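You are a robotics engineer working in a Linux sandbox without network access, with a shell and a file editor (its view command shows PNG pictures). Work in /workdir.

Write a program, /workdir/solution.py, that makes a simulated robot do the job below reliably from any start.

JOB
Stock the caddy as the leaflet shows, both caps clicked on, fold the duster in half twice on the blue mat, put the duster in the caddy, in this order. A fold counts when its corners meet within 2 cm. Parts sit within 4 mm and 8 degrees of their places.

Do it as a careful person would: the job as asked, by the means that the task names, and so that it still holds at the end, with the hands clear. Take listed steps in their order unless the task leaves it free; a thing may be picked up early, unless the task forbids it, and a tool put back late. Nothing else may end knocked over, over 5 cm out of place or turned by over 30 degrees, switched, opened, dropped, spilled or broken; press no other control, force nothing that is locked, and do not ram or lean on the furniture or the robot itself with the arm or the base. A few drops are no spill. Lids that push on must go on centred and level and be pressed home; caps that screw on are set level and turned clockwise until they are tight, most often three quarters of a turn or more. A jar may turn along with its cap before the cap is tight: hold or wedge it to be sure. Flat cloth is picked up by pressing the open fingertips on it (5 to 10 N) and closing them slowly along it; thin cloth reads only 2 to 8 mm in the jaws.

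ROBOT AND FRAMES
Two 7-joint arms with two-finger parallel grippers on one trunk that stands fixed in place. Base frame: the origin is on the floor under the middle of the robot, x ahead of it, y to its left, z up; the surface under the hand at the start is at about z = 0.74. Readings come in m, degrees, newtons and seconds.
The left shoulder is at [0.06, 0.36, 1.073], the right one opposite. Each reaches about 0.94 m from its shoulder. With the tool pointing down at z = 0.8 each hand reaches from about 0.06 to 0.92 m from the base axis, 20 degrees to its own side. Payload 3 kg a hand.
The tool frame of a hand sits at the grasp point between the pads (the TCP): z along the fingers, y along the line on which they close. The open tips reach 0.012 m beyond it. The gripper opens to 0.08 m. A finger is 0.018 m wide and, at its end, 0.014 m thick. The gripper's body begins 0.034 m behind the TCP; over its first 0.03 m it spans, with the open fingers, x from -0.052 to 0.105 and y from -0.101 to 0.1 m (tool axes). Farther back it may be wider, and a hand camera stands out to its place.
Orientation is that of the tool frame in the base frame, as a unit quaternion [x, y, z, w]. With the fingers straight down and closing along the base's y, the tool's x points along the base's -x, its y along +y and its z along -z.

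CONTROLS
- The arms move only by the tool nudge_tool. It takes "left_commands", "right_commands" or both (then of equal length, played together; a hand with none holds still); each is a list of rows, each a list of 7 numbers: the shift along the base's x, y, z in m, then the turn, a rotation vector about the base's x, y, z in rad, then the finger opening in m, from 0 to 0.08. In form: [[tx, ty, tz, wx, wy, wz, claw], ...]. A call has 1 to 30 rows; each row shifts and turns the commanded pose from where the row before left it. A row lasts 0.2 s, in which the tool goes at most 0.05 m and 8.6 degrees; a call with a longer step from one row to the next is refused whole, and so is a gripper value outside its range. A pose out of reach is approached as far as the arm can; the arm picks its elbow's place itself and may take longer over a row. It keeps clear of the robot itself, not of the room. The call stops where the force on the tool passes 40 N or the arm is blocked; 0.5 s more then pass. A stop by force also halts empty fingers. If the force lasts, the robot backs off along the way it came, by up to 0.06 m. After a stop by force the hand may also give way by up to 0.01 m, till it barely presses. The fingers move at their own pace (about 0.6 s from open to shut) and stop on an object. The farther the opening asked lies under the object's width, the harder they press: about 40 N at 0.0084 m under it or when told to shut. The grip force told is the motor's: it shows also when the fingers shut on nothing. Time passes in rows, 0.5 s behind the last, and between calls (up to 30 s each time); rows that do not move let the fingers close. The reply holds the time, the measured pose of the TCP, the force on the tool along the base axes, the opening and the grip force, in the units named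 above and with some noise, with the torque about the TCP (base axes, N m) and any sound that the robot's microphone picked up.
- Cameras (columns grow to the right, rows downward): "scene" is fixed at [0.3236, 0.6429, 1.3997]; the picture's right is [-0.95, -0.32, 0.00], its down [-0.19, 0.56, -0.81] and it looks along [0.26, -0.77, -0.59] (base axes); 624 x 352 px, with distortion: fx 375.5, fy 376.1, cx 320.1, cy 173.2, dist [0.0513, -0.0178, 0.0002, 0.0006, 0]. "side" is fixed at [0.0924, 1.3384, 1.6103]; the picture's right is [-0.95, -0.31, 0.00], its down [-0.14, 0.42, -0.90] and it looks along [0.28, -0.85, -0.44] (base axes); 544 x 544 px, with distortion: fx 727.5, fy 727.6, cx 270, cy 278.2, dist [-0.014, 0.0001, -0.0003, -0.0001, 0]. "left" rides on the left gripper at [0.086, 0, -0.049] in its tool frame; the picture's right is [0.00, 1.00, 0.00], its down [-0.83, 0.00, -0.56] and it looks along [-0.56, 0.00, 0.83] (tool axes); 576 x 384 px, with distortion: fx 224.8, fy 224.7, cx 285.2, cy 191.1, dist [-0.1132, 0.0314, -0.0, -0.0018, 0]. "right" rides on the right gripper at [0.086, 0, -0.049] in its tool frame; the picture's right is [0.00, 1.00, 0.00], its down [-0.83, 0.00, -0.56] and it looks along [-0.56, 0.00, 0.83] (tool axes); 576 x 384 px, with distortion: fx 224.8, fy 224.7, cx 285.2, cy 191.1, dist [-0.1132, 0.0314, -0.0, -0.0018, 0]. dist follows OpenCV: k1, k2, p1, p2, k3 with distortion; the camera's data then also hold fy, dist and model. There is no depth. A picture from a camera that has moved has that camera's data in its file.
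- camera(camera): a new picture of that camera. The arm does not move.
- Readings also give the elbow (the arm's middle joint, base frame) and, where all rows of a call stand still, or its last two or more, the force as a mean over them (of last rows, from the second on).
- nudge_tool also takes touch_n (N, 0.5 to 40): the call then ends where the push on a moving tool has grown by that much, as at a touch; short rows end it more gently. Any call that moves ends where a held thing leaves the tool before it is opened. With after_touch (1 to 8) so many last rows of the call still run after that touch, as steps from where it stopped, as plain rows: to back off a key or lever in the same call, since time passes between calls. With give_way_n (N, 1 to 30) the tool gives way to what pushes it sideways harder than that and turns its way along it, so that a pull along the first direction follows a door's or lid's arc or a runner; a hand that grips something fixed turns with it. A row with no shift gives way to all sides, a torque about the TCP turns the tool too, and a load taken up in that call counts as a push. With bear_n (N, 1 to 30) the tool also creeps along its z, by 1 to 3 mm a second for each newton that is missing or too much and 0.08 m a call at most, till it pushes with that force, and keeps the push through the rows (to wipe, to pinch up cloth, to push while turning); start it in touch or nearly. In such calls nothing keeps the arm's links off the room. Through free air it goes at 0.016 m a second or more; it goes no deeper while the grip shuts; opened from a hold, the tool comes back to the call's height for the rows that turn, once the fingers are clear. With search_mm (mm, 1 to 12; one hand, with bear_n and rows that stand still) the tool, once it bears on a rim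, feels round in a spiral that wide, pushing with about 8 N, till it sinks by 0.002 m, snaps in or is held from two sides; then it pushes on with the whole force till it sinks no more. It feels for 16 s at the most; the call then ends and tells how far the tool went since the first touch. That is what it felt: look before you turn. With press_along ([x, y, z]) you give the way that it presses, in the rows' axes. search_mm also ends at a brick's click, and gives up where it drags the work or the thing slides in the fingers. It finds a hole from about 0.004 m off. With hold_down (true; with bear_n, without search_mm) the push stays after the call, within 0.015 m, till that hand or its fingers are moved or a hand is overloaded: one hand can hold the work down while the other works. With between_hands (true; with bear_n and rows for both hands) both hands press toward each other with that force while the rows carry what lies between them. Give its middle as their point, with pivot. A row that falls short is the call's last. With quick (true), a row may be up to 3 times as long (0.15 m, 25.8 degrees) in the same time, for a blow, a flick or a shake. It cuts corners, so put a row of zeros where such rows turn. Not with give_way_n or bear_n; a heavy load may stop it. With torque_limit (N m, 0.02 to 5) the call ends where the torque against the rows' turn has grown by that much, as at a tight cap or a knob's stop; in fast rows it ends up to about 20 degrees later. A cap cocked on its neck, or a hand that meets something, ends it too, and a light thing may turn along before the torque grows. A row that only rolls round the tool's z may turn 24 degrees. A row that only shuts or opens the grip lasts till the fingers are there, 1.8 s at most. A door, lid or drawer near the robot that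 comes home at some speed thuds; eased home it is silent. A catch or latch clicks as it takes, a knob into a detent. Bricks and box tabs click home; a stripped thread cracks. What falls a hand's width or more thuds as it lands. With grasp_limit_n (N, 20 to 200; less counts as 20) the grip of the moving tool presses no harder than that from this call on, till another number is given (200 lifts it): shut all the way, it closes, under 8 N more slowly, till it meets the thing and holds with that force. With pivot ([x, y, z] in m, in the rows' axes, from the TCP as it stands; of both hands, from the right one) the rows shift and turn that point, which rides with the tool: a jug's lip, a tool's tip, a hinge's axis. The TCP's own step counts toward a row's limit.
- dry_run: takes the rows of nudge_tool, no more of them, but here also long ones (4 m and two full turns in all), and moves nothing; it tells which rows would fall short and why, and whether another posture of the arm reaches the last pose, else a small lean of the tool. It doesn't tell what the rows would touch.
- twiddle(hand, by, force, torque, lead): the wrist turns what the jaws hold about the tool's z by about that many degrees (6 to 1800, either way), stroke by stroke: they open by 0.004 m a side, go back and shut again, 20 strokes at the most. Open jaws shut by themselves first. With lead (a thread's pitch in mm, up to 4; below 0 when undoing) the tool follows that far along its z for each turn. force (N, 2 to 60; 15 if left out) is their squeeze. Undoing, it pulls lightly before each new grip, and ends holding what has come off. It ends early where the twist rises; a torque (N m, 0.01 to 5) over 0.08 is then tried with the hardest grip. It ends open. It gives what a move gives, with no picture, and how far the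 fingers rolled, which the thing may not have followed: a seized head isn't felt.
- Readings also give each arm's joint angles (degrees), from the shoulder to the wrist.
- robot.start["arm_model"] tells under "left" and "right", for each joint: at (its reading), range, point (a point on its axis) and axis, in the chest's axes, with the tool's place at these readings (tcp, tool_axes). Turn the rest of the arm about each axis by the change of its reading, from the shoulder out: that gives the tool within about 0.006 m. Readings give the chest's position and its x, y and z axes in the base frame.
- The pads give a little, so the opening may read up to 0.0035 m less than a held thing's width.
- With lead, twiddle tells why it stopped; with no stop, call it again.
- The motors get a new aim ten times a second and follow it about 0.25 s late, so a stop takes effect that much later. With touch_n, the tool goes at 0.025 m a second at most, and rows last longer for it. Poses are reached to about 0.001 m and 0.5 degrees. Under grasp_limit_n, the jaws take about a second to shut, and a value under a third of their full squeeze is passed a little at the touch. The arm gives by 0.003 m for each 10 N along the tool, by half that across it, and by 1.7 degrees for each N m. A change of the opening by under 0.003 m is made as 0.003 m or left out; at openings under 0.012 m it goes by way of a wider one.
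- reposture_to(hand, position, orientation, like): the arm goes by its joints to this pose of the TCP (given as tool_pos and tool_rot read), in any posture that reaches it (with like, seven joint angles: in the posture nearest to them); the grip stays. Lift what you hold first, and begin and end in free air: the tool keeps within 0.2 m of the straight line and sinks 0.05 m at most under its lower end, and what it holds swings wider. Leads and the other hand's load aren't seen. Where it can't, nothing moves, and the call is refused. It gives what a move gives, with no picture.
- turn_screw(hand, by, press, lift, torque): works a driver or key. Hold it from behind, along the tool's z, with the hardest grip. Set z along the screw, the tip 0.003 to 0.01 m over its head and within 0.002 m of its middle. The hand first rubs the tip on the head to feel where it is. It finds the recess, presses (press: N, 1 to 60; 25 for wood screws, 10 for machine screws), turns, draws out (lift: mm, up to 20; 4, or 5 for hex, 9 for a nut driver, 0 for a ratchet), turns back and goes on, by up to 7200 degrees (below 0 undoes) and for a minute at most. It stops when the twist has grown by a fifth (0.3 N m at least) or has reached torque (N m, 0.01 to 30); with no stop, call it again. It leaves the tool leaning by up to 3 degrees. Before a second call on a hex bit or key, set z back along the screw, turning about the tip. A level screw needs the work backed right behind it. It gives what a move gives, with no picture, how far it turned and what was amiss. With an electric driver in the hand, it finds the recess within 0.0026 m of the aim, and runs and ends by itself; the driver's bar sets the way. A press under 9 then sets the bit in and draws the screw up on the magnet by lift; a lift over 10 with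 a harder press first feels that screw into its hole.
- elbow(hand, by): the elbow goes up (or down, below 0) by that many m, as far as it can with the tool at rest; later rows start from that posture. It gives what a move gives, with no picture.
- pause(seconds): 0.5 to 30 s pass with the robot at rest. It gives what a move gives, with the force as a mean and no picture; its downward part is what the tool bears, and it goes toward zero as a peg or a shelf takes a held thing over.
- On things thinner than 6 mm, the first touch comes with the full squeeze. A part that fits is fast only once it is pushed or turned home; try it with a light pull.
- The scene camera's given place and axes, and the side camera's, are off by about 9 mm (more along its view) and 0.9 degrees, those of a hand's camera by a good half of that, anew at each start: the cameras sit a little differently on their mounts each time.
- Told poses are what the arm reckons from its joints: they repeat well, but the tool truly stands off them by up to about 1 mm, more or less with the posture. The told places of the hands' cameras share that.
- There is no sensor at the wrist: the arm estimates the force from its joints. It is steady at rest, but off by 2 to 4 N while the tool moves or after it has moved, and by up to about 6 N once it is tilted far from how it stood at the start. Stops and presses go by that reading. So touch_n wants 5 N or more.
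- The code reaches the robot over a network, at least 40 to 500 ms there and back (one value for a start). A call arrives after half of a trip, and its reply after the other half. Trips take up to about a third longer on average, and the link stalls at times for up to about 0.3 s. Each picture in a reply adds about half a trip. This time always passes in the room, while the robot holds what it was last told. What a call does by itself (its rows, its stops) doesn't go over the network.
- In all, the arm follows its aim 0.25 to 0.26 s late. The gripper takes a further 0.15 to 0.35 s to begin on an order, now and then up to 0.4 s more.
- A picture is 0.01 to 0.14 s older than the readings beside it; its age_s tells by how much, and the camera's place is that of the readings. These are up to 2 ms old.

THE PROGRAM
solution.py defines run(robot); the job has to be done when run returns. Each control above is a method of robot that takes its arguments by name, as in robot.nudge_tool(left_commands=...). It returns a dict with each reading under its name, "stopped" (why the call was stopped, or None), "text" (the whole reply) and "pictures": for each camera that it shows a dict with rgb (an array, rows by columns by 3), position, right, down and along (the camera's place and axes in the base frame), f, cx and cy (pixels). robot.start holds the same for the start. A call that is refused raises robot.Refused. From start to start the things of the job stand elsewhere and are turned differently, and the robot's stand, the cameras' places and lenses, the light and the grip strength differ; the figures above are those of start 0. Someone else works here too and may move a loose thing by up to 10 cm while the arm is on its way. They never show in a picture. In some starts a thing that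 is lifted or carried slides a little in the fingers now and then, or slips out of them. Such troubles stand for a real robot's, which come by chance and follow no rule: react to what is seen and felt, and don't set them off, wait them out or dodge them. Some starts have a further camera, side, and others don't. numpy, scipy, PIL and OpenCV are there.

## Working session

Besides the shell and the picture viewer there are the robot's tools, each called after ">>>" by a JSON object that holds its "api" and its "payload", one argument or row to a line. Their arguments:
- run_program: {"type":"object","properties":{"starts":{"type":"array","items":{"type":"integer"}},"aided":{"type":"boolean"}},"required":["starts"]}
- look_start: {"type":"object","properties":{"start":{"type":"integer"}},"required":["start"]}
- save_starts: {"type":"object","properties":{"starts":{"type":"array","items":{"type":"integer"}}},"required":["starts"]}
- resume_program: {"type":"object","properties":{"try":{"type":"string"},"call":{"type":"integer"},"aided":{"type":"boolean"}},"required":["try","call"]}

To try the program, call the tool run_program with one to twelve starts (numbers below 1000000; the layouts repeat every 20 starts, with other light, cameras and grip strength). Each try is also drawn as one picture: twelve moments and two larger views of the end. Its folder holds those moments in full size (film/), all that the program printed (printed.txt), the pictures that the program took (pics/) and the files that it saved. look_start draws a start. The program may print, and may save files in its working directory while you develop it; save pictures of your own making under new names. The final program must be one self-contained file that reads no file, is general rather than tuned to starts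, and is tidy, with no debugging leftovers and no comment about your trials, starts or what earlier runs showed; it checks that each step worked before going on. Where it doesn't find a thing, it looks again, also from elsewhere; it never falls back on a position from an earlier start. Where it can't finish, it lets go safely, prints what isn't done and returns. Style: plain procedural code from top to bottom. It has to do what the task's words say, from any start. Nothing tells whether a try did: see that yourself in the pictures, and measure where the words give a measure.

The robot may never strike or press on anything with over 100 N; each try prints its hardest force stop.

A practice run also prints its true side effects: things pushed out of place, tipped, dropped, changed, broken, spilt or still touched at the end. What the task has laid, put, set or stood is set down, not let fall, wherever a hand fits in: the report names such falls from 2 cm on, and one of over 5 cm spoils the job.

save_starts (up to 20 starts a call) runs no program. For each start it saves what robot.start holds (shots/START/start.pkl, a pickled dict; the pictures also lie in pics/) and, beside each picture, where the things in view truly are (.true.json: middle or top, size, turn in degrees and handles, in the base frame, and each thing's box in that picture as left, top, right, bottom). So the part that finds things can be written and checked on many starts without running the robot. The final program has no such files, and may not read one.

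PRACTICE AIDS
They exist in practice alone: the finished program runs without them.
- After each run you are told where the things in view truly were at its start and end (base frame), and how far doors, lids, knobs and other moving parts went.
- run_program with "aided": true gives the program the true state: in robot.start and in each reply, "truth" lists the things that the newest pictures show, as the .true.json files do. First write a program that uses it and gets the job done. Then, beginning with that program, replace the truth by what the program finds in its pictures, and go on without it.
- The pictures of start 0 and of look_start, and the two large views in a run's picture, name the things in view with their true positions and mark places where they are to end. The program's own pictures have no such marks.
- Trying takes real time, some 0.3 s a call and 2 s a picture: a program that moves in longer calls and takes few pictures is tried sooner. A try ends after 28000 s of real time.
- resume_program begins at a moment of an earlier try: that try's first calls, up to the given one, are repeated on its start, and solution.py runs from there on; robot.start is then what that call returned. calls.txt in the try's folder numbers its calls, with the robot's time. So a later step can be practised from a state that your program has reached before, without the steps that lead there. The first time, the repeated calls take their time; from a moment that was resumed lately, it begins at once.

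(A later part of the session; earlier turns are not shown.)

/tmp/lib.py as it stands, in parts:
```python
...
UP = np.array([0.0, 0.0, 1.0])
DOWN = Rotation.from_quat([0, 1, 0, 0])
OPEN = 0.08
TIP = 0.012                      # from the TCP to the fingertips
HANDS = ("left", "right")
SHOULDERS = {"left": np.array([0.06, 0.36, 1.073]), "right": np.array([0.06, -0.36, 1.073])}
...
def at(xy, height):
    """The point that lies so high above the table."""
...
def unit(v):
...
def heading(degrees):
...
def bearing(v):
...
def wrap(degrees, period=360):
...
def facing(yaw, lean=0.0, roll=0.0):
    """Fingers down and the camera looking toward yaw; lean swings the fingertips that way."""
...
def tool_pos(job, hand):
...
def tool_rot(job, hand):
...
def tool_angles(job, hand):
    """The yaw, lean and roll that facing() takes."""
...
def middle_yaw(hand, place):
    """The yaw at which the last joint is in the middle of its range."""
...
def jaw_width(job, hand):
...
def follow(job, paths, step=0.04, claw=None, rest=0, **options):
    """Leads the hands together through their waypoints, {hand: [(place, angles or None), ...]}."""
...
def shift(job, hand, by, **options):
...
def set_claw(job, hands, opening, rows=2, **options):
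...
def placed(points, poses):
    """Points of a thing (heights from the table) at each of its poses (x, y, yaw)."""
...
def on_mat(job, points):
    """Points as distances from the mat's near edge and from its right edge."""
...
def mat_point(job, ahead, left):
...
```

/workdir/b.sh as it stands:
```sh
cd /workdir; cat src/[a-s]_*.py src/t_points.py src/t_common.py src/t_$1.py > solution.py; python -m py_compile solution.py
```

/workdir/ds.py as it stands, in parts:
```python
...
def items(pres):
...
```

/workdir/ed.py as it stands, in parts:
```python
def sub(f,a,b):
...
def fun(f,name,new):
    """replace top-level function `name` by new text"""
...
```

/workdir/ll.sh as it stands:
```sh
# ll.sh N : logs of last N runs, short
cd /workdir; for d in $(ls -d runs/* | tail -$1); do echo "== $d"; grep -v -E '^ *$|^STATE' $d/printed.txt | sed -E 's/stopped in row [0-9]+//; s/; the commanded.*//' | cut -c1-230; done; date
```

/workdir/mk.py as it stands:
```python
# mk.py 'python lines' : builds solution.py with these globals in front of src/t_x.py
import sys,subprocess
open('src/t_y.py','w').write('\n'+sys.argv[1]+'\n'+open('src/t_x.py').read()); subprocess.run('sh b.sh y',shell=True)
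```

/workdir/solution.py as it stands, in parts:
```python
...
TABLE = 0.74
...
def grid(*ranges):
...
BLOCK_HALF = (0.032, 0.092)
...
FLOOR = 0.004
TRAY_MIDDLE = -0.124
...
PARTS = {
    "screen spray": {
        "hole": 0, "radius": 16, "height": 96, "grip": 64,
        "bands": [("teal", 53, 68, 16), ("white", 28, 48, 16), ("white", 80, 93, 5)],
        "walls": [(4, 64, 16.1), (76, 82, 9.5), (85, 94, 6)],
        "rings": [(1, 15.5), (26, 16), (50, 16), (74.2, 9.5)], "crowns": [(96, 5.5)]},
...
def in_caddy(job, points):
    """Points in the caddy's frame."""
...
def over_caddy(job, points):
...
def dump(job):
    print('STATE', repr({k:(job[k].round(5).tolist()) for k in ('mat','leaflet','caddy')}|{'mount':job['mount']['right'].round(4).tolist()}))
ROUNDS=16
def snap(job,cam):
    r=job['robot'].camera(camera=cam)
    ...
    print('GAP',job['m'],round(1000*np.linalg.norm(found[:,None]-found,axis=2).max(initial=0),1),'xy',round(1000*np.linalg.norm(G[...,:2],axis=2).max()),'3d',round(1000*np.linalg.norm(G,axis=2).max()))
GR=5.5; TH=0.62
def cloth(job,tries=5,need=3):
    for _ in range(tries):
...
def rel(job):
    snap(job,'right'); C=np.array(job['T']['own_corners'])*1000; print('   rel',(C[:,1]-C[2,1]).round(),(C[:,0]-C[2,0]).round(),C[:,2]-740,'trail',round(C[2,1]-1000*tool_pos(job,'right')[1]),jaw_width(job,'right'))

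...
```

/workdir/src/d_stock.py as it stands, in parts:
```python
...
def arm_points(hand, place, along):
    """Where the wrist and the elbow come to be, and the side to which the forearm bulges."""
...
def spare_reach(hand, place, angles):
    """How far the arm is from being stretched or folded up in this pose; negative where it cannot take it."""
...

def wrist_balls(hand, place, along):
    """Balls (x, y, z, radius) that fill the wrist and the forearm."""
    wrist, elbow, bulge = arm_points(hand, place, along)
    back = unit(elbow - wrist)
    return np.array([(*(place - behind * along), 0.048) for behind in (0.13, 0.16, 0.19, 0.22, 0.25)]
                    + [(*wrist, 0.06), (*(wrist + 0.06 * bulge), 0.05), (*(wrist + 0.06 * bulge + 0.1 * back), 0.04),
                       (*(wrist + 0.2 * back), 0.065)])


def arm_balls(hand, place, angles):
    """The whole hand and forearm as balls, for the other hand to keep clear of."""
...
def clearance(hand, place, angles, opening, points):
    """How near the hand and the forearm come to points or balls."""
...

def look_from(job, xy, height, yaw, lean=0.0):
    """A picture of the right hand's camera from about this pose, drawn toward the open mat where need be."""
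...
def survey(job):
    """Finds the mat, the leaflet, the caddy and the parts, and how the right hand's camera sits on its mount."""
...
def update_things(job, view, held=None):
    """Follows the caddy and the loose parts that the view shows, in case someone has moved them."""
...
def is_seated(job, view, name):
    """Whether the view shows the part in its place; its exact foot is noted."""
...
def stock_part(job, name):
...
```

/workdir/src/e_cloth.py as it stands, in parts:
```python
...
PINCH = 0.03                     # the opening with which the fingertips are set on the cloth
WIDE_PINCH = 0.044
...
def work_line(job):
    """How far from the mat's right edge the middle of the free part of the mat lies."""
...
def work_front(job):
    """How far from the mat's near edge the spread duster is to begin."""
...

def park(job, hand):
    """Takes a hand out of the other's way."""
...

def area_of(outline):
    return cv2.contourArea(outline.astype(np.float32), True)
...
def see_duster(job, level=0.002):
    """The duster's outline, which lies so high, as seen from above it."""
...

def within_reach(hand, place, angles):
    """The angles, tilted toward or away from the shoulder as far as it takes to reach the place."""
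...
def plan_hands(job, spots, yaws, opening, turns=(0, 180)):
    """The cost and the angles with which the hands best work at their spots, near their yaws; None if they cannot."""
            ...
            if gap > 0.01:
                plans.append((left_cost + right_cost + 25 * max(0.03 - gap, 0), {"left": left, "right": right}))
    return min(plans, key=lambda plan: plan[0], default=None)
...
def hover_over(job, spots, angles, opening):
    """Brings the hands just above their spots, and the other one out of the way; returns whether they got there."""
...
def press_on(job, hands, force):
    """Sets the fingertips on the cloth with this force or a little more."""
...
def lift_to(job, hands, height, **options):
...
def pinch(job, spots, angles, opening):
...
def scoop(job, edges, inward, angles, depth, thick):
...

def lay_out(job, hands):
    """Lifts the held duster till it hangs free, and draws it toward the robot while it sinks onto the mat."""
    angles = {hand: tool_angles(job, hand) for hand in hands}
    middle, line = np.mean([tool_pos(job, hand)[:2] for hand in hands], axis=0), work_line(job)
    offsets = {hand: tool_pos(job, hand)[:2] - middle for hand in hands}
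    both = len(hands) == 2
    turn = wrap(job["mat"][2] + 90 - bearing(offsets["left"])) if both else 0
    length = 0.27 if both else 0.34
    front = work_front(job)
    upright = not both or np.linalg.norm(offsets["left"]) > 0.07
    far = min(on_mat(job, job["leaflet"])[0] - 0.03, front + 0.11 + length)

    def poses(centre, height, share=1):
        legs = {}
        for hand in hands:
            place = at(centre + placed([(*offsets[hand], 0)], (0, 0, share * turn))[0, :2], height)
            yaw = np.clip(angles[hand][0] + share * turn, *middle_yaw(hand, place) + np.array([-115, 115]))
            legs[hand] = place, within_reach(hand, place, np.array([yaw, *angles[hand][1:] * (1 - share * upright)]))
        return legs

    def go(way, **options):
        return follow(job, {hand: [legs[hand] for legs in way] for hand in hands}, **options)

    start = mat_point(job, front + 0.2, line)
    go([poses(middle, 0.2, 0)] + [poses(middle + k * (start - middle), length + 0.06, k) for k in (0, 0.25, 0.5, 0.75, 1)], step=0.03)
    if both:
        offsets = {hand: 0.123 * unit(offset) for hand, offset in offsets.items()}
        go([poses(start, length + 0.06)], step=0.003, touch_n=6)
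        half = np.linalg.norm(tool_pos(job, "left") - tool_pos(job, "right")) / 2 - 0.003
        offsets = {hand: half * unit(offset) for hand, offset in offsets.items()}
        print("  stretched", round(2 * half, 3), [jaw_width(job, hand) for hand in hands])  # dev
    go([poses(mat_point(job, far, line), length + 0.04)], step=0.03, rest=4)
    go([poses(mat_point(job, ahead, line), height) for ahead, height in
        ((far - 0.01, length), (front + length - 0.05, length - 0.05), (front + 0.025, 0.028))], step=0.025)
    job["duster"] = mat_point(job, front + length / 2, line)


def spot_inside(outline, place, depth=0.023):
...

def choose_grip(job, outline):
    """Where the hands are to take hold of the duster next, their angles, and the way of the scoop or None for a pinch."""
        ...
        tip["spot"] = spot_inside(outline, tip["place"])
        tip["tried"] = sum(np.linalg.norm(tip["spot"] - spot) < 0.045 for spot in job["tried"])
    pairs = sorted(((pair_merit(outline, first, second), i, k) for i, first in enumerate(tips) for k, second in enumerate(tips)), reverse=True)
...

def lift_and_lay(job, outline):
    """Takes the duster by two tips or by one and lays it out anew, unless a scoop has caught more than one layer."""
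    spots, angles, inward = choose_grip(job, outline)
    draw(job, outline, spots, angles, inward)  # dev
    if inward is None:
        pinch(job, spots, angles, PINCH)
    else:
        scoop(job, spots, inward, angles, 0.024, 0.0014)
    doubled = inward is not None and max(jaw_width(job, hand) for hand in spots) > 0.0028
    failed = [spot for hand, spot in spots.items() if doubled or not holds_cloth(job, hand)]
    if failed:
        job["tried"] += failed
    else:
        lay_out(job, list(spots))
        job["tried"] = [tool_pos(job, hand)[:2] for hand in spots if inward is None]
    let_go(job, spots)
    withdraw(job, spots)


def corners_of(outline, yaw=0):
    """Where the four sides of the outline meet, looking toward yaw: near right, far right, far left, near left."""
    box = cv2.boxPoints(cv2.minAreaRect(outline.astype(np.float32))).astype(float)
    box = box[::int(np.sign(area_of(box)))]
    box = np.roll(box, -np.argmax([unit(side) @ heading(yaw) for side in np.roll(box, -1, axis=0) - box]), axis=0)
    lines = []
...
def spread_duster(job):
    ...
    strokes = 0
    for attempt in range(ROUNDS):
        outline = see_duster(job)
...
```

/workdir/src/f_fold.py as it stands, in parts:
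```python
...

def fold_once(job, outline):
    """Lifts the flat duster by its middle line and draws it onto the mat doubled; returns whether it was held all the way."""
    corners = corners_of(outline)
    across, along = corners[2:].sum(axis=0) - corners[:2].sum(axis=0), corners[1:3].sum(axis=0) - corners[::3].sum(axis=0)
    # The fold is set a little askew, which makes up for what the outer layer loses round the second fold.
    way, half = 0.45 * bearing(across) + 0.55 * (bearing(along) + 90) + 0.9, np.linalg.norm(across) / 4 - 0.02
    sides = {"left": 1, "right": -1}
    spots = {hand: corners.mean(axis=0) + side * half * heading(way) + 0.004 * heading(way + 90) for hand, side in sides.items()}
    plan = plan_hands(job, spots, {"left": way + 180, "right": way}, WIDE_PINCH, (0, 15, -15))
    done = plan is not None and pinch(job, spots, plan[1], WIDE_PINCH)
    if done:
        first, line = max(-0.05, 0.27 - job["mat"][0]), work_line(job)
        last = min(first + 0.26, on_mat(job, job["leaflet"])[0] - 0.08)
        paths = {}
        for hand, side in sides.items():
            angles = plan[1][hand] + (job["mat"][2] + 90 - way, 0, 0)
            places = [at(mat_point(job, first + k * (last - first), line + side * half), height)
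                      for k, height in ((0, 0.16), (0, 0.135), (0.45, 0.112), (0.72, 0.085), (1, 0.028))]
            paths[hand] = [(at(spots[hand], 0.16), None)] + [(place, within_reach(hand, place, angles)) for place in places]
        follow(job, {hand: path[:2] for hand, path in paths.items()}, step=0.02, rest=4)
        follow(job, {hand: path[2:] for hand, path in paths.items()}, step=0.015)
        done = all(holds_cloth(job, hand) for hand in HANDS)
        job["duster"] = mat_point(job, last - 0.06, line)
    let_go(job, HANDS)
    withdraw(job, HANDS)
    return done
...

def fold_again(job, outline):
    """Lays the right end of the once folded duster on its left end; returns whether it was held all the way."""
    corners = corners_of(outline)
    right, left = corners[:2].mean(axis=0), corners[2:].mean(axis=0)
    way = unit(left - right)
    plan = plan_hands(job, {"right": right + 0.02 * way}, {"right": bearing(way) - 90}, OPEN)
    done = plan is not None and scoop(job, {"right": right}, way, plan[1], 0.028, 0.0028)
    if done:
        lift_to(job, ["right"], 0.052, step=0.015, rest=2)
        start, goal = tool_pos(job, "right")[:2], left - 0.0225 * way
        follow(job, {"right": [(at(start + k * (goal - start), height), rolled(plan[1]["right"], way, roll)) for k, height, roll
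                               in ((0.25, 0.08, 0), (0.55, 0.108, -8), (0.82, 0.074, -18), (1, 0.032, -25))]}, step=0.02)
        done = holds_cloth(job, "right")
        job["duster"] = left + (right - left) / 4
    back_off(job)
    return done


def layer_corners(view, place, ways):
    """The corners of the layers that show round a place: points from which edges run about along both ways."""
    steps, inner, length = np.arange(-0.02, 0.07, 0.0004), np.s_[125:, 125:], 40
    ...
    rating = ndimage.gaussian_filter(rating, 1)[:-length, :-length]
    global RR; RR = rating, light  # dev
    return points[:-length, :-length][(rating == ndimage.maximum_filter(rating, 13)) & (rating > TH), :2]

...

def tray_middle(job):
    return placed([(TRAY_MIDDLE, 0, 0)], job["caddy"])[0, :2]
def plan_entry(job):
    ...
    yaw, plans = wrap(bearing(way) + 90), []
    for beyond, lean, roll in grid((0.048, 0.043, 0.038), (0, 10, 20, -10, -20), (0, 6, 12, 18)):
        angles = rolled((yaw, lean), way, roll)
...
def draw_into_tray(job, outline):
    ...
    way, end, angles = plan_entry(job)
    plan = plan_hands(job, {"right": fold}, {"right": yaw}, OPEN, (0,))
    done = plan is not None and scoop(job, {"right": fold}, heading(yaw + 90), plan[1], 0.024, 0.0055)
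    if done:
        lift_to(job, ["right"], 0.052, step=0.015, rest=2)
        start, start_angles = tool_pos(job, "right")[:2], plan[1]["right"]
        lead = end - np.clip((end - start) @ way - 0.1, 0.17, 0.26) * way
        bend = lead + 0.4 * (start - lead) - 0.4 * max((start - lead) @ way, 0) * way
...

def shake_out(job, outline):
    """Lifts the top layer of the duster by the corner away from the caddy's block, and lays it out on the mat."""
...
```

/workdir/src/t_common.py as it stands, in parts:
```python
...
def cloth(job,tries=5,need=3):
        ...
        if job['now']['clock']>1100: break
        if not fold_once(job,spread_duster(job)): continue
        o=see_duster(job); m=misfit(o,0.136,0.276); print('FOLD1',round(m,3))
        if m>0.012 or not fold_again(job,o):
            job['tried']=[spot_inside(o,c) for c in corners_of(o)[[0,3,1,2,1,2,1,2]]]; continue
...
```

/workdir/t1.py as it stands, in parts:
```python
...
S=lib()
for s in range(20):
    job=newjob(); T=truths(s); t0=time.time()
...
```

View /workdir/v/a.png

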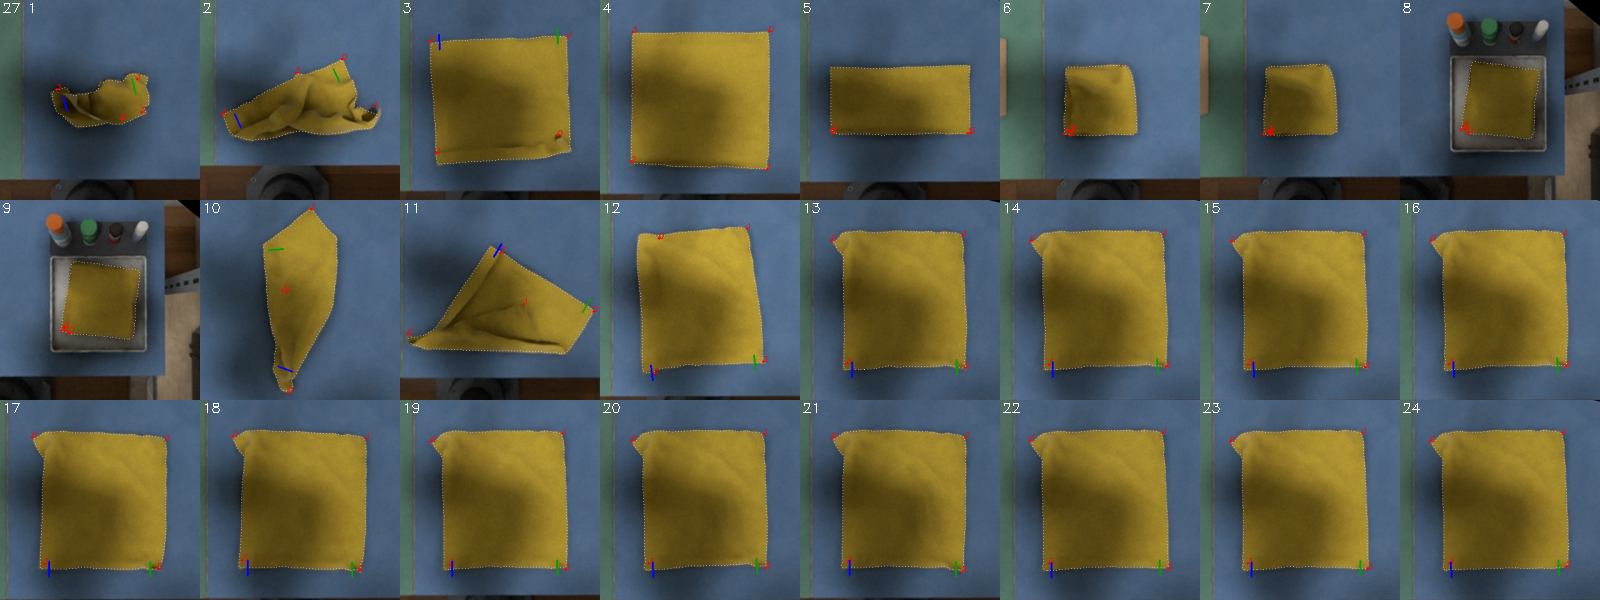

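```bash
cd /workdir && cp -r src src_bak6
python - <<'E'
from ed import *
fun('d','wrist_balls','''
def wrist_balls(hand, place, along):
    """Balls (x, y, z, radius) that fill the wrist and the forearm."""
    wrist, elbow, bulge = arm_points(hand, place, along)
    forearm = ((0, 0, 0.06), (0.075, 0, 0.056), (0.075, 0.07, 0.045), (0.06, 0.14, 0.042), (0, 0.2, 0.065))
    return np.array([(*(place - behind * along), 0.048) for behind in (0.13, 0.16, 0.19, 0.22, 0.25)]
                    + [(*(wrist + aside * bulge + back * unit(elbow - wrist)), radius) for aside, back, radius in forearm])
''')
fun('e','within_reach','''
def tilted(angles, way, tilt):
    """The angles with the fingertips swung that way by so many degrees."""
    swing = Rotation.from_rotvec(tilt * np.append(heading(bearing(way) - 90), 0), degrees=True)
    yaw, pitch, roll = (swing * facing(*angles) * DOWN.inv()).as_euler("ZYX", degrees=True)
    return np.array([angles[0] + wrap(yaw - angles[0]), -pitch, roll])


def workable(poses):
    """The hands' poses, tilted as far as it takes to reach them and to keep the arms apart."""
    middle, options = np.mean([place for place, _ in poses.values()], axis=0), []
    for inward in range(0, 31, 5):
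        option = {}
        for hand, (place, angles) in poses.items():
            angles = tilted(angles, middle - place, inward)
            option[hand] = place, max((tilted(angles, place - SHOULDERS[hand], tilt) for tilt in (0, 8, -8, 16, -16, 24, -24, 32, 40)),
                                      key=lambda angles: min(spare_reach(hand, place, angles), 0.012))
        gap = clearance("right", *option["right"], 0, arm_balls("left", *option["left"])) if len(poses) == 2 else 1
        options.append((gap, option))
        if gap > 0.01:
            break
    return max(options, key=lambda option: option[0])[1]


def carry(job, way, **options):
    """Leads the hands through a list of their poses."""
    return follow(job, {hand: [poses[hand] for poses in way] for hand in way[0]}, **options)
''')
sub('e','plans.append((left_cost + right_cost + 25 * max(0.03 - gap, 0)','plans.append((left_cost + right_cost + 25 * max(0.02 - gap, 0)')
fun('e','lay_out','''
def lay_out(job, hands):
    """Lifts the held duster till it hangs free, and draws it toward the robot while it sinks; returns why that stopped."""
    angles = {hand: tool_angles(job, hand) for hand in hands}
    middle, line = np.mean([tool_pos(job, hand)[:2] for hand in hands], axis=0), work_line(job)
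    offsets = {hand: tool_pos(job, hand)[:2] - middle for hand in hands}
    both = len(hands) == 2
    turn = wrap(job["mat"][2] + 90 - bearing(offsets["left"])) if both else 0
    length = 0.27 if both else 0.34
    front = work_front(job)
    far = min(on_mat(job, job["leaflet"])[0] - 0.03, front + 0.11 + length)

    def poses(centre, height, share=1):
        legs = {}
        for hand in hands:
            place = at(centre + placed([(*offsets[hand], 0)], (0, 0, share * turn))[0, :2], height)
            yaw = np.clip(angles[hand][0] + share * turn, *middle_yaw(hand, place) + np.array([-115, 115]))
            legs[hand] = place, np.array([yaw, *angles[hand][1:] * (1 - share)])
        return workable(legs)

    start = mat_point(job, front + 0.2, line)
    rise = [poses(middle, height, 0) for height in (0.1, 0.2)]
    if carry(job, rise + [poses(middle + k * (start - middle), length + 0.06, k) for k in (0, 0.25, 0.5, 0.75, 1)], step=0.03):
        return job["now"]["stopped"]
    if both:
        for hand in hands:
            offsets[hand] = 0.123 * unit(offsets[hand])
        follow(job, {hand: [(place, None)] for hand, (place, _) in poses(start, length + 0.06).items()}, step=0.003, touch_n=6)
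        half = np.linalg.norm(tool_pos(job, "left") - tool_pos(job, "right")) / 2 - 0.003
        half -= TIP * np.mean([np.linalg.norm(tool_rot(job, hand).apply(UP)[:2]) for hand in hands])
        offsets = {hand: half * unit(offset) for hand, offset in offsets.items()}
        print("  stretched", round(2 * half, 3), [jaw_width(job, hand) for hand in hands])  # dev
    job["duster"] = mat_point(job, front + length / 2, line)
    descent = ((far - 0.01, length), (front + length - 0.05, length - 0.05), (front + 0.025, 0.028))
    return (carry(job, [poses(start, length + 0.06), poses(mat_point(job, far, line), length + 0.04)], step=0.03, rest=4)
            or carry(job, [poses(mat_point(job, ahead, line), height) for ahead, height in descent], step=0.025))
''')
fun('e','lift_and_lay','''
def lift_and_lay(job, outline):
    """Takes the duster by two tips or by one and lays it out anew, unless a scoop has caught more than one layer."""
    spots, angles, inward = choose_grip(job, outline)
    draw(job, outline, spots, angles, inward)  # dev
    if inward is None:
        pinch(job, spots, angles, PINCH)
    else:
        scoop(job, spots, inward, angles, 0.024, 0.0014)
    doubled = inward is not None and max(jaw_width(job, hand) for hand in spots) > 0.0028
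    failed = [spot for hand, spot in spots.items() if doubled or not holds_cloth(job, hand)]
    if failed:
        job["tried"] += failed
    else:
        if lay_out(job, list(spots)) and len(spots) == 2:
            free = "left" if holds_cloth(job, "right") else "right"
            set_claw(job, [free], PINCH)
            park(job, free)
            del spots[free]
            lay_out(job, list(spots))
        job["tried"] = [tool_pos(job, hand)[:2] for hand, spot in spots.items() for _ in range(1 + tries_at(job, spot))]
    let_go(job, spots)
    withdraw(job, spots)
''')
sub('e','''def choose_grip(job, outline):''','''def tries_at(job, spot):
    """How often the duster has been taken hold of about here, one time after the other."""
    return sum(np.linalg.norm(spot - other) < 0.045 for other in job["tried"])


def choose_grip(job, outline):''')
sub('e','''sum(np.linalg.norm(tip["spot"] - spot) < 0.045 for spot in job["tried"])''','''tries_at(job, tip["spot"])''')
fun('f','fold_once','''
def fold_once(job, outline):
    """Lifts the flat duster by its middle line and draws it onto the mat doubled; returns whether it was held all the way."""
    corners = corners_of(outline)
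    across, along = corners[2:].sum(axis=0) - corners[:2].sum(axis=0), corners[1:3].sum(axis=0) - corners[::3].sum(axis=0)
    # The fold is set a little askew, which makes up for what the outer layer loses round the second fold.
    way, half = 0.45 * bearing(across) + 0.55 * (bearing(along) + 90) + 0.6, np.linalg.norm(across) / 4 - 0.02
    sides = {"left": 1, "right": -1}
    spots = {hand: corners.mean(axis=0) + side * half * heading(way) + 0.0015 * heading(way + 90) for hand, side in sides.items()}
    plan = plan_hands(job, spots, {"left": way + 180, "right": way}, WIDE_PINCH, (0, 15, -15))
    done = plan is not None and pinch(job, spots, plan[1], WIDE_PINCH)
    if done:
        first, line = max(-0.05, 0.27 - job["mat"][0]), work_line(job)
        last = min(first + 0.26, on_mat(job, job["leaflet"])[0] - 0.08)
        path = [workable({hand: (at(mat_point(job, first + k * (last - first), line + side * half), height),
                                 plan[1][hand] + (job["mat"][2] + 90 - way, 0, 0)) for hand, side in sides.items()})
                for k, height in ((0, 0.16), (0, 0.135), (0.45, 0.112), (0.72, 0.085), (1, 0.028))]
        carry(job, [{hand: (at(spots[hand], 0.16), None) for hand in HANDS}, path[0]], step=0.02, rest=4)
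        carry(job, path[1:], step=0.015)
        done = all(holds_cloth(job, hand) for hand in HANDS)
        job["duster"] = mat_point(job, last - 0.06, line)
    let_go(job, HANDS)
    withdraw(job, HANDS)
    return done
''')
fun('f','fold_again','''
def fold_again(job, outline):
    """Lays the right end of the once folded duster on its left end; returns whether it was held all the way."""
    corners = corners_of(outline)
    right, left = corners[:2].mean(axis=0), corners[2:].mean(axis=0)
    way = unit(left - right)
    plan = plan_hands(job, {"right": right + 0.03 * way}, {"right": bearing(way) - 90}, OPEN)
    done = plan is not None and scoop(job, {"right": right}, way, plan[1], 0.045, 0.0028)
    if done:
        lift_to(job, ["right"], 0.052, step=0.015, rest=2)
        start, goal, path = tool_pos(job, "right")[:2], left - 0.033 * way, []
        for k, height, roll in ((0.25, 0.068, 0), (0.55, 0.096, -8), (0.82, 0.063, -18), (1, 0.021, -25)):
            angles = rolled(plan[1]["right"], way, roll)
            path.append((at(start + k * (goal - start), height) - facing(*angles).apply(TIP * UP), angles))
        follow(job, {"right": path}, step=0.02)
        done = holds_cloth(job, "right")
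        job["duster"] = left + (right - left) / 4
    back_off(job)
    return done
''')
E
cat > src/t_x.py <<'E'

def run(robot):
    job=resumed(robot); o=see_duster(job); c=corners_of(o)
    fold,yaw=c[0]+POS*(c[1]-c[0]),bearing(c[1]-c[0]); inward=heading(yaw+90)
    ang=plan_hands(job,{"right":fold},{"right":yaw},OPEN,(0,))[1]['right']
    def pose(opening):
        roll=np.degrees(THICK/max(opening+0.014,0.032))
        return at(fold+(DEPTH-opening/2)*inward,-opening/2*np.radians(roll)),rolled(ang,inward,roll)
    def row(a,b):
        (s,sa),(e,ea)=pose(a),pose(b); return [*(e-s),*(facing(*ea)*facing(*sa).inv()).as_rotvec(),b]
    op=np.linspace(DEPTH+.012,STOPAT,9); p=pose(op[0])
    hover_over(job,{'right':p[0][:2]},{'right':p[1]},op[0]); rel(job); press_on(job,['right'],6); rel(job)
    play(job,{'right':[row(a,b) for a,b in zip(op,op[1:])]},grasp_limit_n=200); rel(job)
    if RISE: shift(job,'right',RISE*UP)
    op=np.linspace(STOPAT,.004,4); play(job,{'right':[row(a,b) for a,b in zip(op,op[1:])]+[[0]*7]}); rel(job)
    lift_to(job,['right'],.052,step=.01,rest=2); rel(job)
    shift(job,'right',np.array([0,-.1,0]),step=.01); rel(job)
    lift_to(job,['right'],.028,step=.01); back_off(job); rel(job)
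    print(' '*2000)
E
python mk.py "DEPTH=.045;THICK=.0055;POS=.5;STOPAT=.018;RISE=0"
```

```text
(no output)
```

>>> {"api": "resume_program", "payload": {
  "try": "044_start32",
  "call": 207,
  "aided": true
}}

```text
start 32: the program ran to its end; ended at 490 s after 21 calls; force stops 0; side effects: none; picture: runs/064_start32/film.png
truly, at the start (base frame, m): screen spray middle [0.782, -0.19, 0.788], turned 114.0 degrees; swab tube middle [0.744, -0.261, 0.775], turned 0.0 degrees; dusting brush middle [0.618, -0.209, 0.777], turned -145.0 degrees; key cleaner middle [0.692, -0.209, 0.78], turned -97.0 degrees; spray cap middle [0.57, -0.254, 0.753], turned 174.0 degrees; tube cap middle [0.556, -0.19, 0.748], turned 156.0 degrees; duster middle [0.58, -0.037, 0.766], its own corners [[0.546, -0.063, 0.741], [0.614, -0.098, 0.741], [0.587, -0.128, 0.741], [0.601, 0.038, 0.741]], 16% lying open; blue mat top [0.747, -0.158, 0.74], turned -90.0 degrees; caddy top [0.542, -0.386, 0.744], turned -90.0 degrees; caddy middle [0.574, -0.386, 0.752], turned -90.0 degrees; postal box lid flap middle [0.602, 0.3, 0.741], turned to 0.0 degrees (shut 90.0, open 0.0); keyboard middle [0.29, -0.708, 1.044], turned 180.0 degrees; postal box left lid wing middle [0.714, 0.394, 0.741], turned to 0.0 degrees (shut 90.0, open 0.0); postal box lid middle [0.602, 0.397, 0.741], turned to 0.0 degrees (shut 90.0, open 0.0)
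truly, at the end (base frame, m): screen spray middle [0.667, -0.32, 0.792], turned 112.0 degrees; swab tube middle [0.667, -0.37, 0.779], turned 61.0 degrees; dusting brush middle [0.666, -0.415, 0.781], turned -15.0 degrees; key cleaner middle [0.666, -0.457, 0.784], turned -67.0 degrees; spray cap middle [0.667, -0.32, 0.831], turned -177.0 degrees; tube cap middle [0.667, -0.37, 0.815], turned -17.0 degrees; duster middle [0.556, 0.006, 0.746], its own corners [[0.496, 0.076, 0.745], [0.497, 0.06, 0.749], [0.498, 0.075, 0.743], [0.492, 0.068, 0.744]], 25% lying open; blue mat top [0.747, -0.158, 0.74], turned -90.0 degrees; caddy top [0.542, -0.386, 0.744], turned -90.0 degrees; postal box right lid wing middle [0.49, 0.394, 0.741], turned to 0.0 degrees (shut 90.0, open 0.0); postal box right back ear middle [0.48, 0.5, 0.741], turned to 0.0 degrees (shut 90.0, open 0.0); postal box lid middle [0.602, 0.397, 0.741], turned to 0.0 degrees (shut 90.0, open 0.0); postal box back wall middle [0.602, 0.499, 0.741], turned to -0.0 degrees (shut 90.0, open 0.0); postal box right side middle [0.48, 0.607, 0.741], turned to 0.0 degrees (shut 90.0, open 0.0); postal box lid flap middle [0.602, 0.3, 0.741], turned to 0.0 degrees (shut 90.0, open 0.0); caddy middle [0.574, -0.386, 0.752], turned -90.0 degrees
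truly, parts that move: postal box lid flap turns from 90 (shut) to 0 (open) degrees: 0 at the start, 0 to 0 on the way, 0 at the end; postal box left lid wing turns from 90 (shut) to 0 (open) degrees: 0 at the start, 0 to 0 on the way, 0 at the end; postal box lid turns from 90 (shut) to 0 (open) degrees: 0 at the start, 0 to 0 on the way, 0 at the end; postal box right lid wing turns from 90 (shut) to 0 (open) degrees: 0 at the start, 0 to 0 on the way, 0 at the end; postal box right back ear turns from 90 (shut) to 0 (open) degrees: 0 at the start, 0 to 0 on the way, 0 at the end; postal box back wall turns from 90 (shut) to 0 (open) degrees: -0 at the start, -0 to -0 on the way, -0 at the end; postal box right side turns from 90 (shut) to 0 (open) degrees: 0 at the start, 0 to 0 on the way, 0 at the end; postal box left back ear turns from 90 (shut) to 0 (open) degrees: 0 at the start, 0 to 0 on the way, 0 at the end
-1.  0. -6.] [1. 8. 3. 5.] trail 118 0.0566
   rel [ 8. -7.  0. -6.] [-3. -1.  0. -6.] [1. 8. 2. 5.] trail 118 0.0568
   rel [ 7. -8.  0. -7.] [-2. -1.  0. -6.] [2. 9. 3. 6.] trail 107 0.017
   rel [ 7. -8.  0. -7.] [-2. -1.  0. -6.] [3. 9. 3. 6.] trail 103 0.0038
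   rel [  1. -15.   0.  -8.] [-2.  0.  0. -6.] [5. 9. 3. 4.] trail 103 0.0035
   rel [  0. -16.   0.  -8.] [-2. -1.  0. -6.] [5. 9. 3. 4.] trail 103 0.0035
   rel [  1. -15.   0.  -7.] [-2. -1.  0. -6.] [5. 9. 3. 4.] trail 115 0.0237
```

```bash
cd /workdir && sh ll.sh 1; cat cv.py pt.py | head -40
```

```text
== runs/064_start32
SEE 1 463.8 0.25 0.768 (497 172 1) (499 157 8) (500 164 3) (494 158 5) Q [[488 27] [628 32] [627 169] [492 173]] [140. 137. 135. 146.] [15, 8, 7, 14, 5, 8]
   rel [ 8. -7.  0. -6.] [-3. -1.  0. -6.] [1. 8. 3. 5.] trail 118 0.0566
   rel [ 8. -7.  0. -6.] [-3. -1.  0. -6.] [1. 8. 2. 5.] trail 118 0.0568
   rel [ 7. -8.  0. -7.] [-2. -1.  0. -6.] [2. 9. 3. 6.] trail 107 0.017
   rel [ 7. -8.  0. -7.] [-2. -1.  0. -6.] [3. 9. 3. 6.] trail 103 0.0038
   rel [  1. -15.   0.  -8.] [-2.  0.  0. -6.] [5. 9. 3. 4.] trail 103 0.0035
   rel [  0. -16.   0.  -8.] [-2. -1.  0. -6.] [5. 9. 3. 4.] trail 103 0.0035
   rel [  1. -15.   0.  -7.] [-2. -1.  0. -6.] [5. 9. 3. 4.] trail 115 0.0237
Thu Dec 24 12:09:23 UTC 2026
import sys,glob,numpy as np,cv2,dev
S=dev.lib()
ims=[]
for f in sys.argv[3:]:
    z=np.load(f)
    for k in range(9):
        if f'rgb{k}' not in z: continue
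        v={'place':z[f'place{k}'],'axes':z[f'axes{k}'],'lens':z['lens'],'dist':z['dist']}
        P=S.project(v,z['corners']); c=P.mean(0)
        M=np.array([[2.5,0,150-2.5*c[0]],[0,2.5,150-2.5*c[1]]])
        im=cv2.warpAffine(z[f'rgb{k}'][:,:,::-1].copy(),M,(300,300),flags=cv2.INTER_CUBIC); im=np.clip(im*(200/np.percentile(im,90)),0,255).astype(np.uint8)
        if sys.argv[1]=='1':
          for p in P: cv2.circle(im,tuple((2.5*(p-c)+150).astype(int)),2,(0,0,255),-1)
        ims.append(im)
n=int(sys.argv[2])
while len(ims)%n: ims.append(ims[0]*0)
cv2.imwrite('v/a.png',np.vstack([np.hstack(ims[i:i+n]) for i in range(0,len(ims),n)]))
# pt.py run:t[:x0,y0,x1,y1] ... -> crops of hand pictures nearest to the times, v/a.png ; run:sN = see pic
import sys,glob,os,cv2,numpy as np
ims=[]
for a in sys.argv[1:]:
    r,t,*box=a.split(':'); d=glob.glob('runs/'+r+'*')[0]
    if t[0]=='s': im=cv2.imread(f'{d}/see{int(t[1:]):02d}.png')
    else:
        ts=[float(l.split()[1]) for l in open(d+'/calls.txt') if l.split()[-1]=='camera']
        fs=sorted((f for f in glob.glob(d+'/pics/*.png') if not os.path.basename(f).startswith('000')),key=lambda f:int(os.path.basename(f).split('_')[0]))
        ts=ts[len(ts)-len(fs):]; f=fs[int(np.argmin(np.abs(np.array(ts)-float(t))))]
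        im=cv2.imread(f)
        if 'scene' not in f and 'side' not in f: im=cv2.rotate(im,cv2.ROTATE_180)
        x0,y0,x1,y1=map(int,box[0].split(',')) if box else (170,60,410,300); im=im[y0:y1,x0:x1]
    im=cv2.resize(np.clip(im*1.3,0,255).astype(np.uint8),(380,380),interpolation=cv2.INTER_CUBIC); cv2.putText(im,a,(2,12),0,.45,(0,0,255)); ims.append(im)
n=min(4,len(ims))
while len(ims)%n: ims.append(ims[0]*0)
cv2.imwrite('v/a.png',np.vstack([np.hstack(ims[i:i+n]) for i in range(0,len(ims),n)]))
```

```bash
cd /workdir && cat > pv.py <<'E'
# pv.py box run... : all hand pictures of these runs in rows
import sys,glob,os,cv2,numpy as np
x0,y0,x1,y1=map(int,sys.argv[1].split(',')); rows=[]
for a in sys.argv[2:]:
    r,*sel=a.split(':'); d=glob.glob('runs/'+r+'*')[0]
    fs=sorted((f for f in glob.glob(d+'/pics/*.png') if not os.path.basename(f).startswith('000')),key=lambda f:int(os.path.basename(f).split('_')[0]))
    if sel: fs=[fs[int(i)] for i in sel[0].split(',')]
    ims=[]
    for f in fs:
        im=cv2.rotate(cv2.imread(f),cv2.ROTATE_180)[y0:y1,x0:x1]; w=1560//max(len(fs),4)
        ims.append(cv2.resize(np.clip(im*(215/np.percentile(im,97)),0,255).astype(np.uint8),(w,w*(y1-y0)//(x1-x0)),interpolation=cv2.INTER_CUBIC))
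    rows.append(np.hstack(ims))
W=max(r.shape[1] for r in rows)
cv2.imwrite('v/a.png',np.vstack([np.pad(r,((0,0),(0,W-r.shape[1]),(0,0))) for r in rows]))
E
python pv.py 90,0,490,300 064:-7,-6,-5,-4 064:-3,-2,-1
```

```text
(no output)
```

View /workdir/v/a.png

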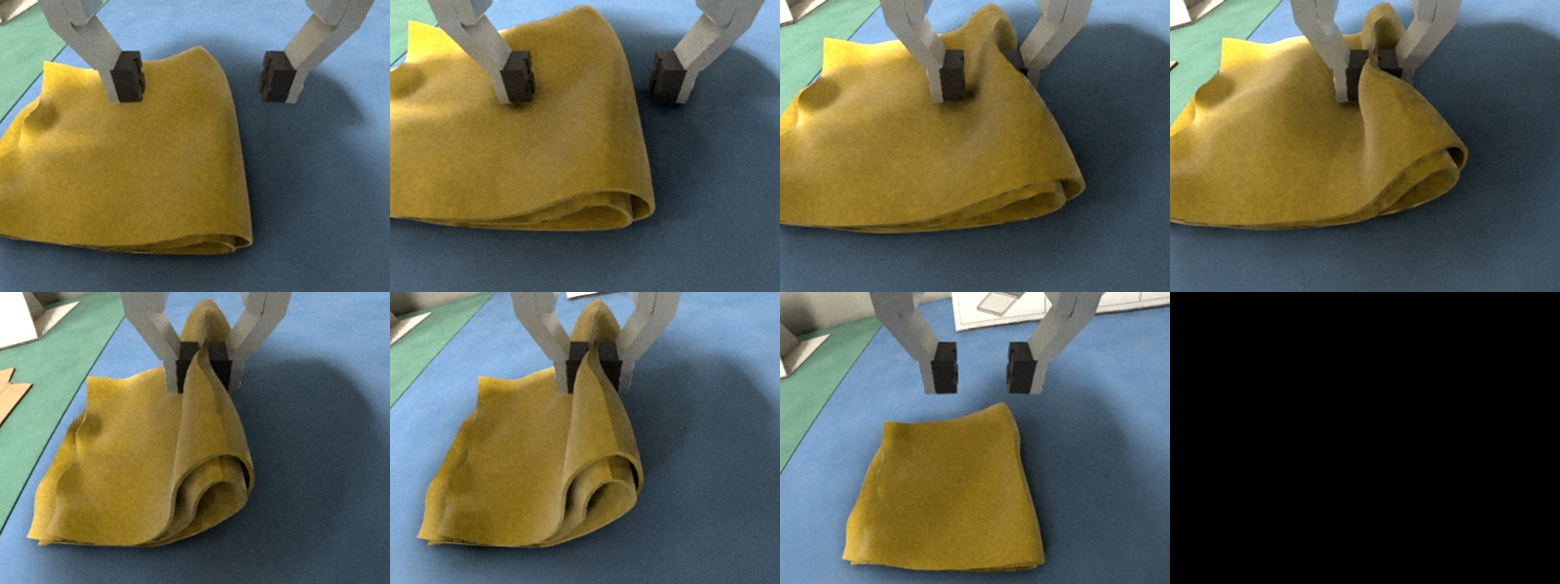

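```bash
cd /workdir && python - <<'E'
from ed import *
sub('f','grid((0.048, 0.043, 0.038), ','grid((0.038, 0.033), ')
sub('f','''plan = plan_hands(job, {"right": fold}, {"right": yaw}, OPEN, (0,))''','''plan = plan_hands(job, {"right": fold + 0.02 * heading(yaw + 90)}, {"right": yaw}, OPEN, (0,))''')
sub('f','plan[1], 0.024, 0.0055)','plan[1], 0.044, 0.0055)')
sub('f','''        start, start_angles = tool_pos(job, "right")[:2], plan[1]["right"]
''','''        rel(job)  # dev
        start, start_angles = tool_pos(job, "right")[:2], plan[1]["right"]
''')
sub('f','GR * np','5.5 * np'); sub('f','rating > TH','rating > 0.62'); sub('f','    global RR; RR = rating, light  # dev\n','')
sub('e','range(ROUNDS)','range(20)')
sub('f','''def tray_middle(job):''','''def fold_duster(job, strict):
    """Spreads the duster and folds it twice; returns whether that has worked."""
    if not fold_once(job, spread_duster(job)):
        return False
    outline = see_duster(job)
    print("FOLD1", round(misfit(outline, 0.1345, 0.277), 4))  # dev
    if misfit(outline, 0.1345, 0.277) > (0.0075 if strict else 0.02) or not fold_again(job, outline):
        job["tried"] = [spot_inside(outline, corner) for corner in np.repeat(corners_of(outline), (1, 3, 3, 1), axis=0)]
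        return False
    outline = see_duster(job)
    print("FOLD2", round(misfit(outline, 0.137, 0.139), 3))  # dev
    for _ in range(2):
        if misfit(outline, 0.137, 0.139) > 0.03:
            break
        smooth_corner(job, corners_of(outline), 3, 0)
        outline = see_duster(job)
        print("TIDY", round(misfit(outline, 0.137, 0.139), 3))  # dev
        if misfit(outline, 0.137, 0.139) < 0.02 and corner_gap(job, corners_of(outline), 0.006) < 0.021 or not strict:
            return True
    shake_out(job, outline)
    return False


def tray_middle(job):''')
s=open('src/f_fold.py').read()
a=s.index('def shake_out'); sh=s[a:]; s=s[:a]
s=s.replace('def fold_duster(',sh+'\n\ndef fold_duster(')
s+='''def stow_duster(job):
    """Puts the folded duster in the caddy's tray; returns whether it lies inside with its corners together."""
    outline = see_duster(job)
    for _ in range(3):
        if over_caddy(job, outline).any() or misfit(outline, 0.137, 0.139) > 0.03:
            break
        outline = see_duster(job, FLOOR + 0.002 if draw_into_tray(job, outline) else 0.002)
    yaw = plan_entry(job)[2][0]
    inside = np.abs(in_caddy(job, outline) - (TRAY_MIDDLE, 0)).max() < BLOCK_HALF[1] + 0.004
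    print("TRAY", round(misfit(outline, 0.138, 0.138), 3), (np.abs(in_caddy(job, outline) - (TRAY_MIDDLE, 0)).max(0) * 1000).round())  # dev
    return inside and misfit(outline, 0.138, 0.138) < 0.022 and corner_gap(job, corners_of(outline, yaw), FLOOR + 0.006) < 0.019
'''
open('src/f_fold.py','w').write(s)
open('src/d_stock.py','a').write('''

def check_stock(job):
    """Looks at the caddy anew, from several sides if need be; returns the parts that are not in their places."""
    park(job, "left")
    seen = set()
    for turn in (0, 35, 70):
        yaw = job["caddy"][2] + turn
        view = look_from(job, job["caddy"][:2] - 0.01 * heading(yaw), 0.15, yaw)
        update_things(job, view)
        for name in set(job["stocked"]) - seen:
            if is_seated(job, view, name):
                seen |= {name, PARTS[name].get("on", name)}
        if seen == set(job["stocked"]):
            break
    for name in set(job["stocked"]) - seen:
        job["stocked"].remove(name)
        del job["parts"][name]
    return [name for name in PARTS if name not in seen]


def stock_caddy(job):
    missing = list(PARTS)
    for _ in range(3):
        for name in missing:
            stock_part(job, name)
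        missing = check_stock(job)
        if not missing:
            return
    raise RuntimeError(f"the {missing[0]} does not stay in its place")
''')
# park moves to the clearance section
s=open('src/e_cloth.py').read(); a=s.index('def park('); b=s.index('def area_of'); pk=s[a:b]; open('src/e_cloth.py','w').write(s[:a]+s[b:])
sub('d','def look_from(',pk+'def look_from(')
open('src/g_run.py','w').write('''

# ---------------------------------------------------------------- the whole job

def clear_hands(job):
    """Sets down whatever the hands still hold, and takes them up and away."""
    holding = [hand for hand in HANDS if job["claw"][hand] == 0]
    if holding:
        lift_to(job, holding, 0.025, step=0.005, touch_n=6)
        let_go(job, holding, 0.05)
    for hand in HANDS:
        lift_to(job, [hand], max(0.25, tool_pos(job, hand)[2] - TABLE))


def run(robot):
    job = {"robot": robot, "now": robot.start, "claw": dict.fromkeys(HANDS, OPEN), "heard": "", "balance": {},
           "mount": dict.fromkeys(HANDS, np.zeros(6)), "parts": {}, "stocked": [], "bumps": [], "tried": []}
    job["T"] = {}  # dev
    stowed = False
    try:
        survey(job)
        stock_caddy(job)
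        dump(job); print("STOCKED", job["now"]["clock"])  # dev
        for tries_left in range(6, -1, -1):
            if fold_duster(job, strict=tries_left > 1):
                check_stock(job)
                stowed = stow_duster(job)
            if stowed and again(job): continue  # dev
            if stowed:
                break
        check_stock(job)
    except (RuntimeError, robot.Refused) as trouble:
        print(f"Stopped: {trouble}.")
    clear_hands(job)
    for name in PARTS:
        if name not in job["stocked"]:
            print(f"Not done: the {name} is not in its place.")
    if not stowed:
        print("Not done: the duster does not lie in the caddy with its corners together.")
    print("END", job["now"]["clock"], " " * 2500)  # dev
''')
fun('t','cloth','''def again(job):
    job['cycles']=job.get('cycles',0)+1; print('STOWED',job['now']['clock'])
    return job['cycles']<CYCLES and job['now']['clock']<1000''')
sub('t','ROUNDS=16\n',''); sub('t','GR=5.5; TH=0.62\n','')
sub('t',"    snap(job,'right'); C=np.array(job['T']['own_corners'])*1000;","    if 'truth' not in job['robot'].start: return\n    snap(job,'right'); C=np.array(job['T']['own_corners'])*1000;")
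E
printf '\nCYCLES=2\n' > src/t_all.py
cat > fin.sh <<'E'
cd /workdir; cat src/[a-s]_*.py | grep -v '  # dev$' > solution.py; python -m py_compile solution.py; python -m pyflakes solution.py 2>/dev/null; wc -l solution.py
E
sh b.sh all; grep -n "def park" -A8 src/d_stock.py | head -3
```

```text
105:def park(job, hand):
106-    """Takes a hand out of the other's way."""
107-    if hand == "left":
```

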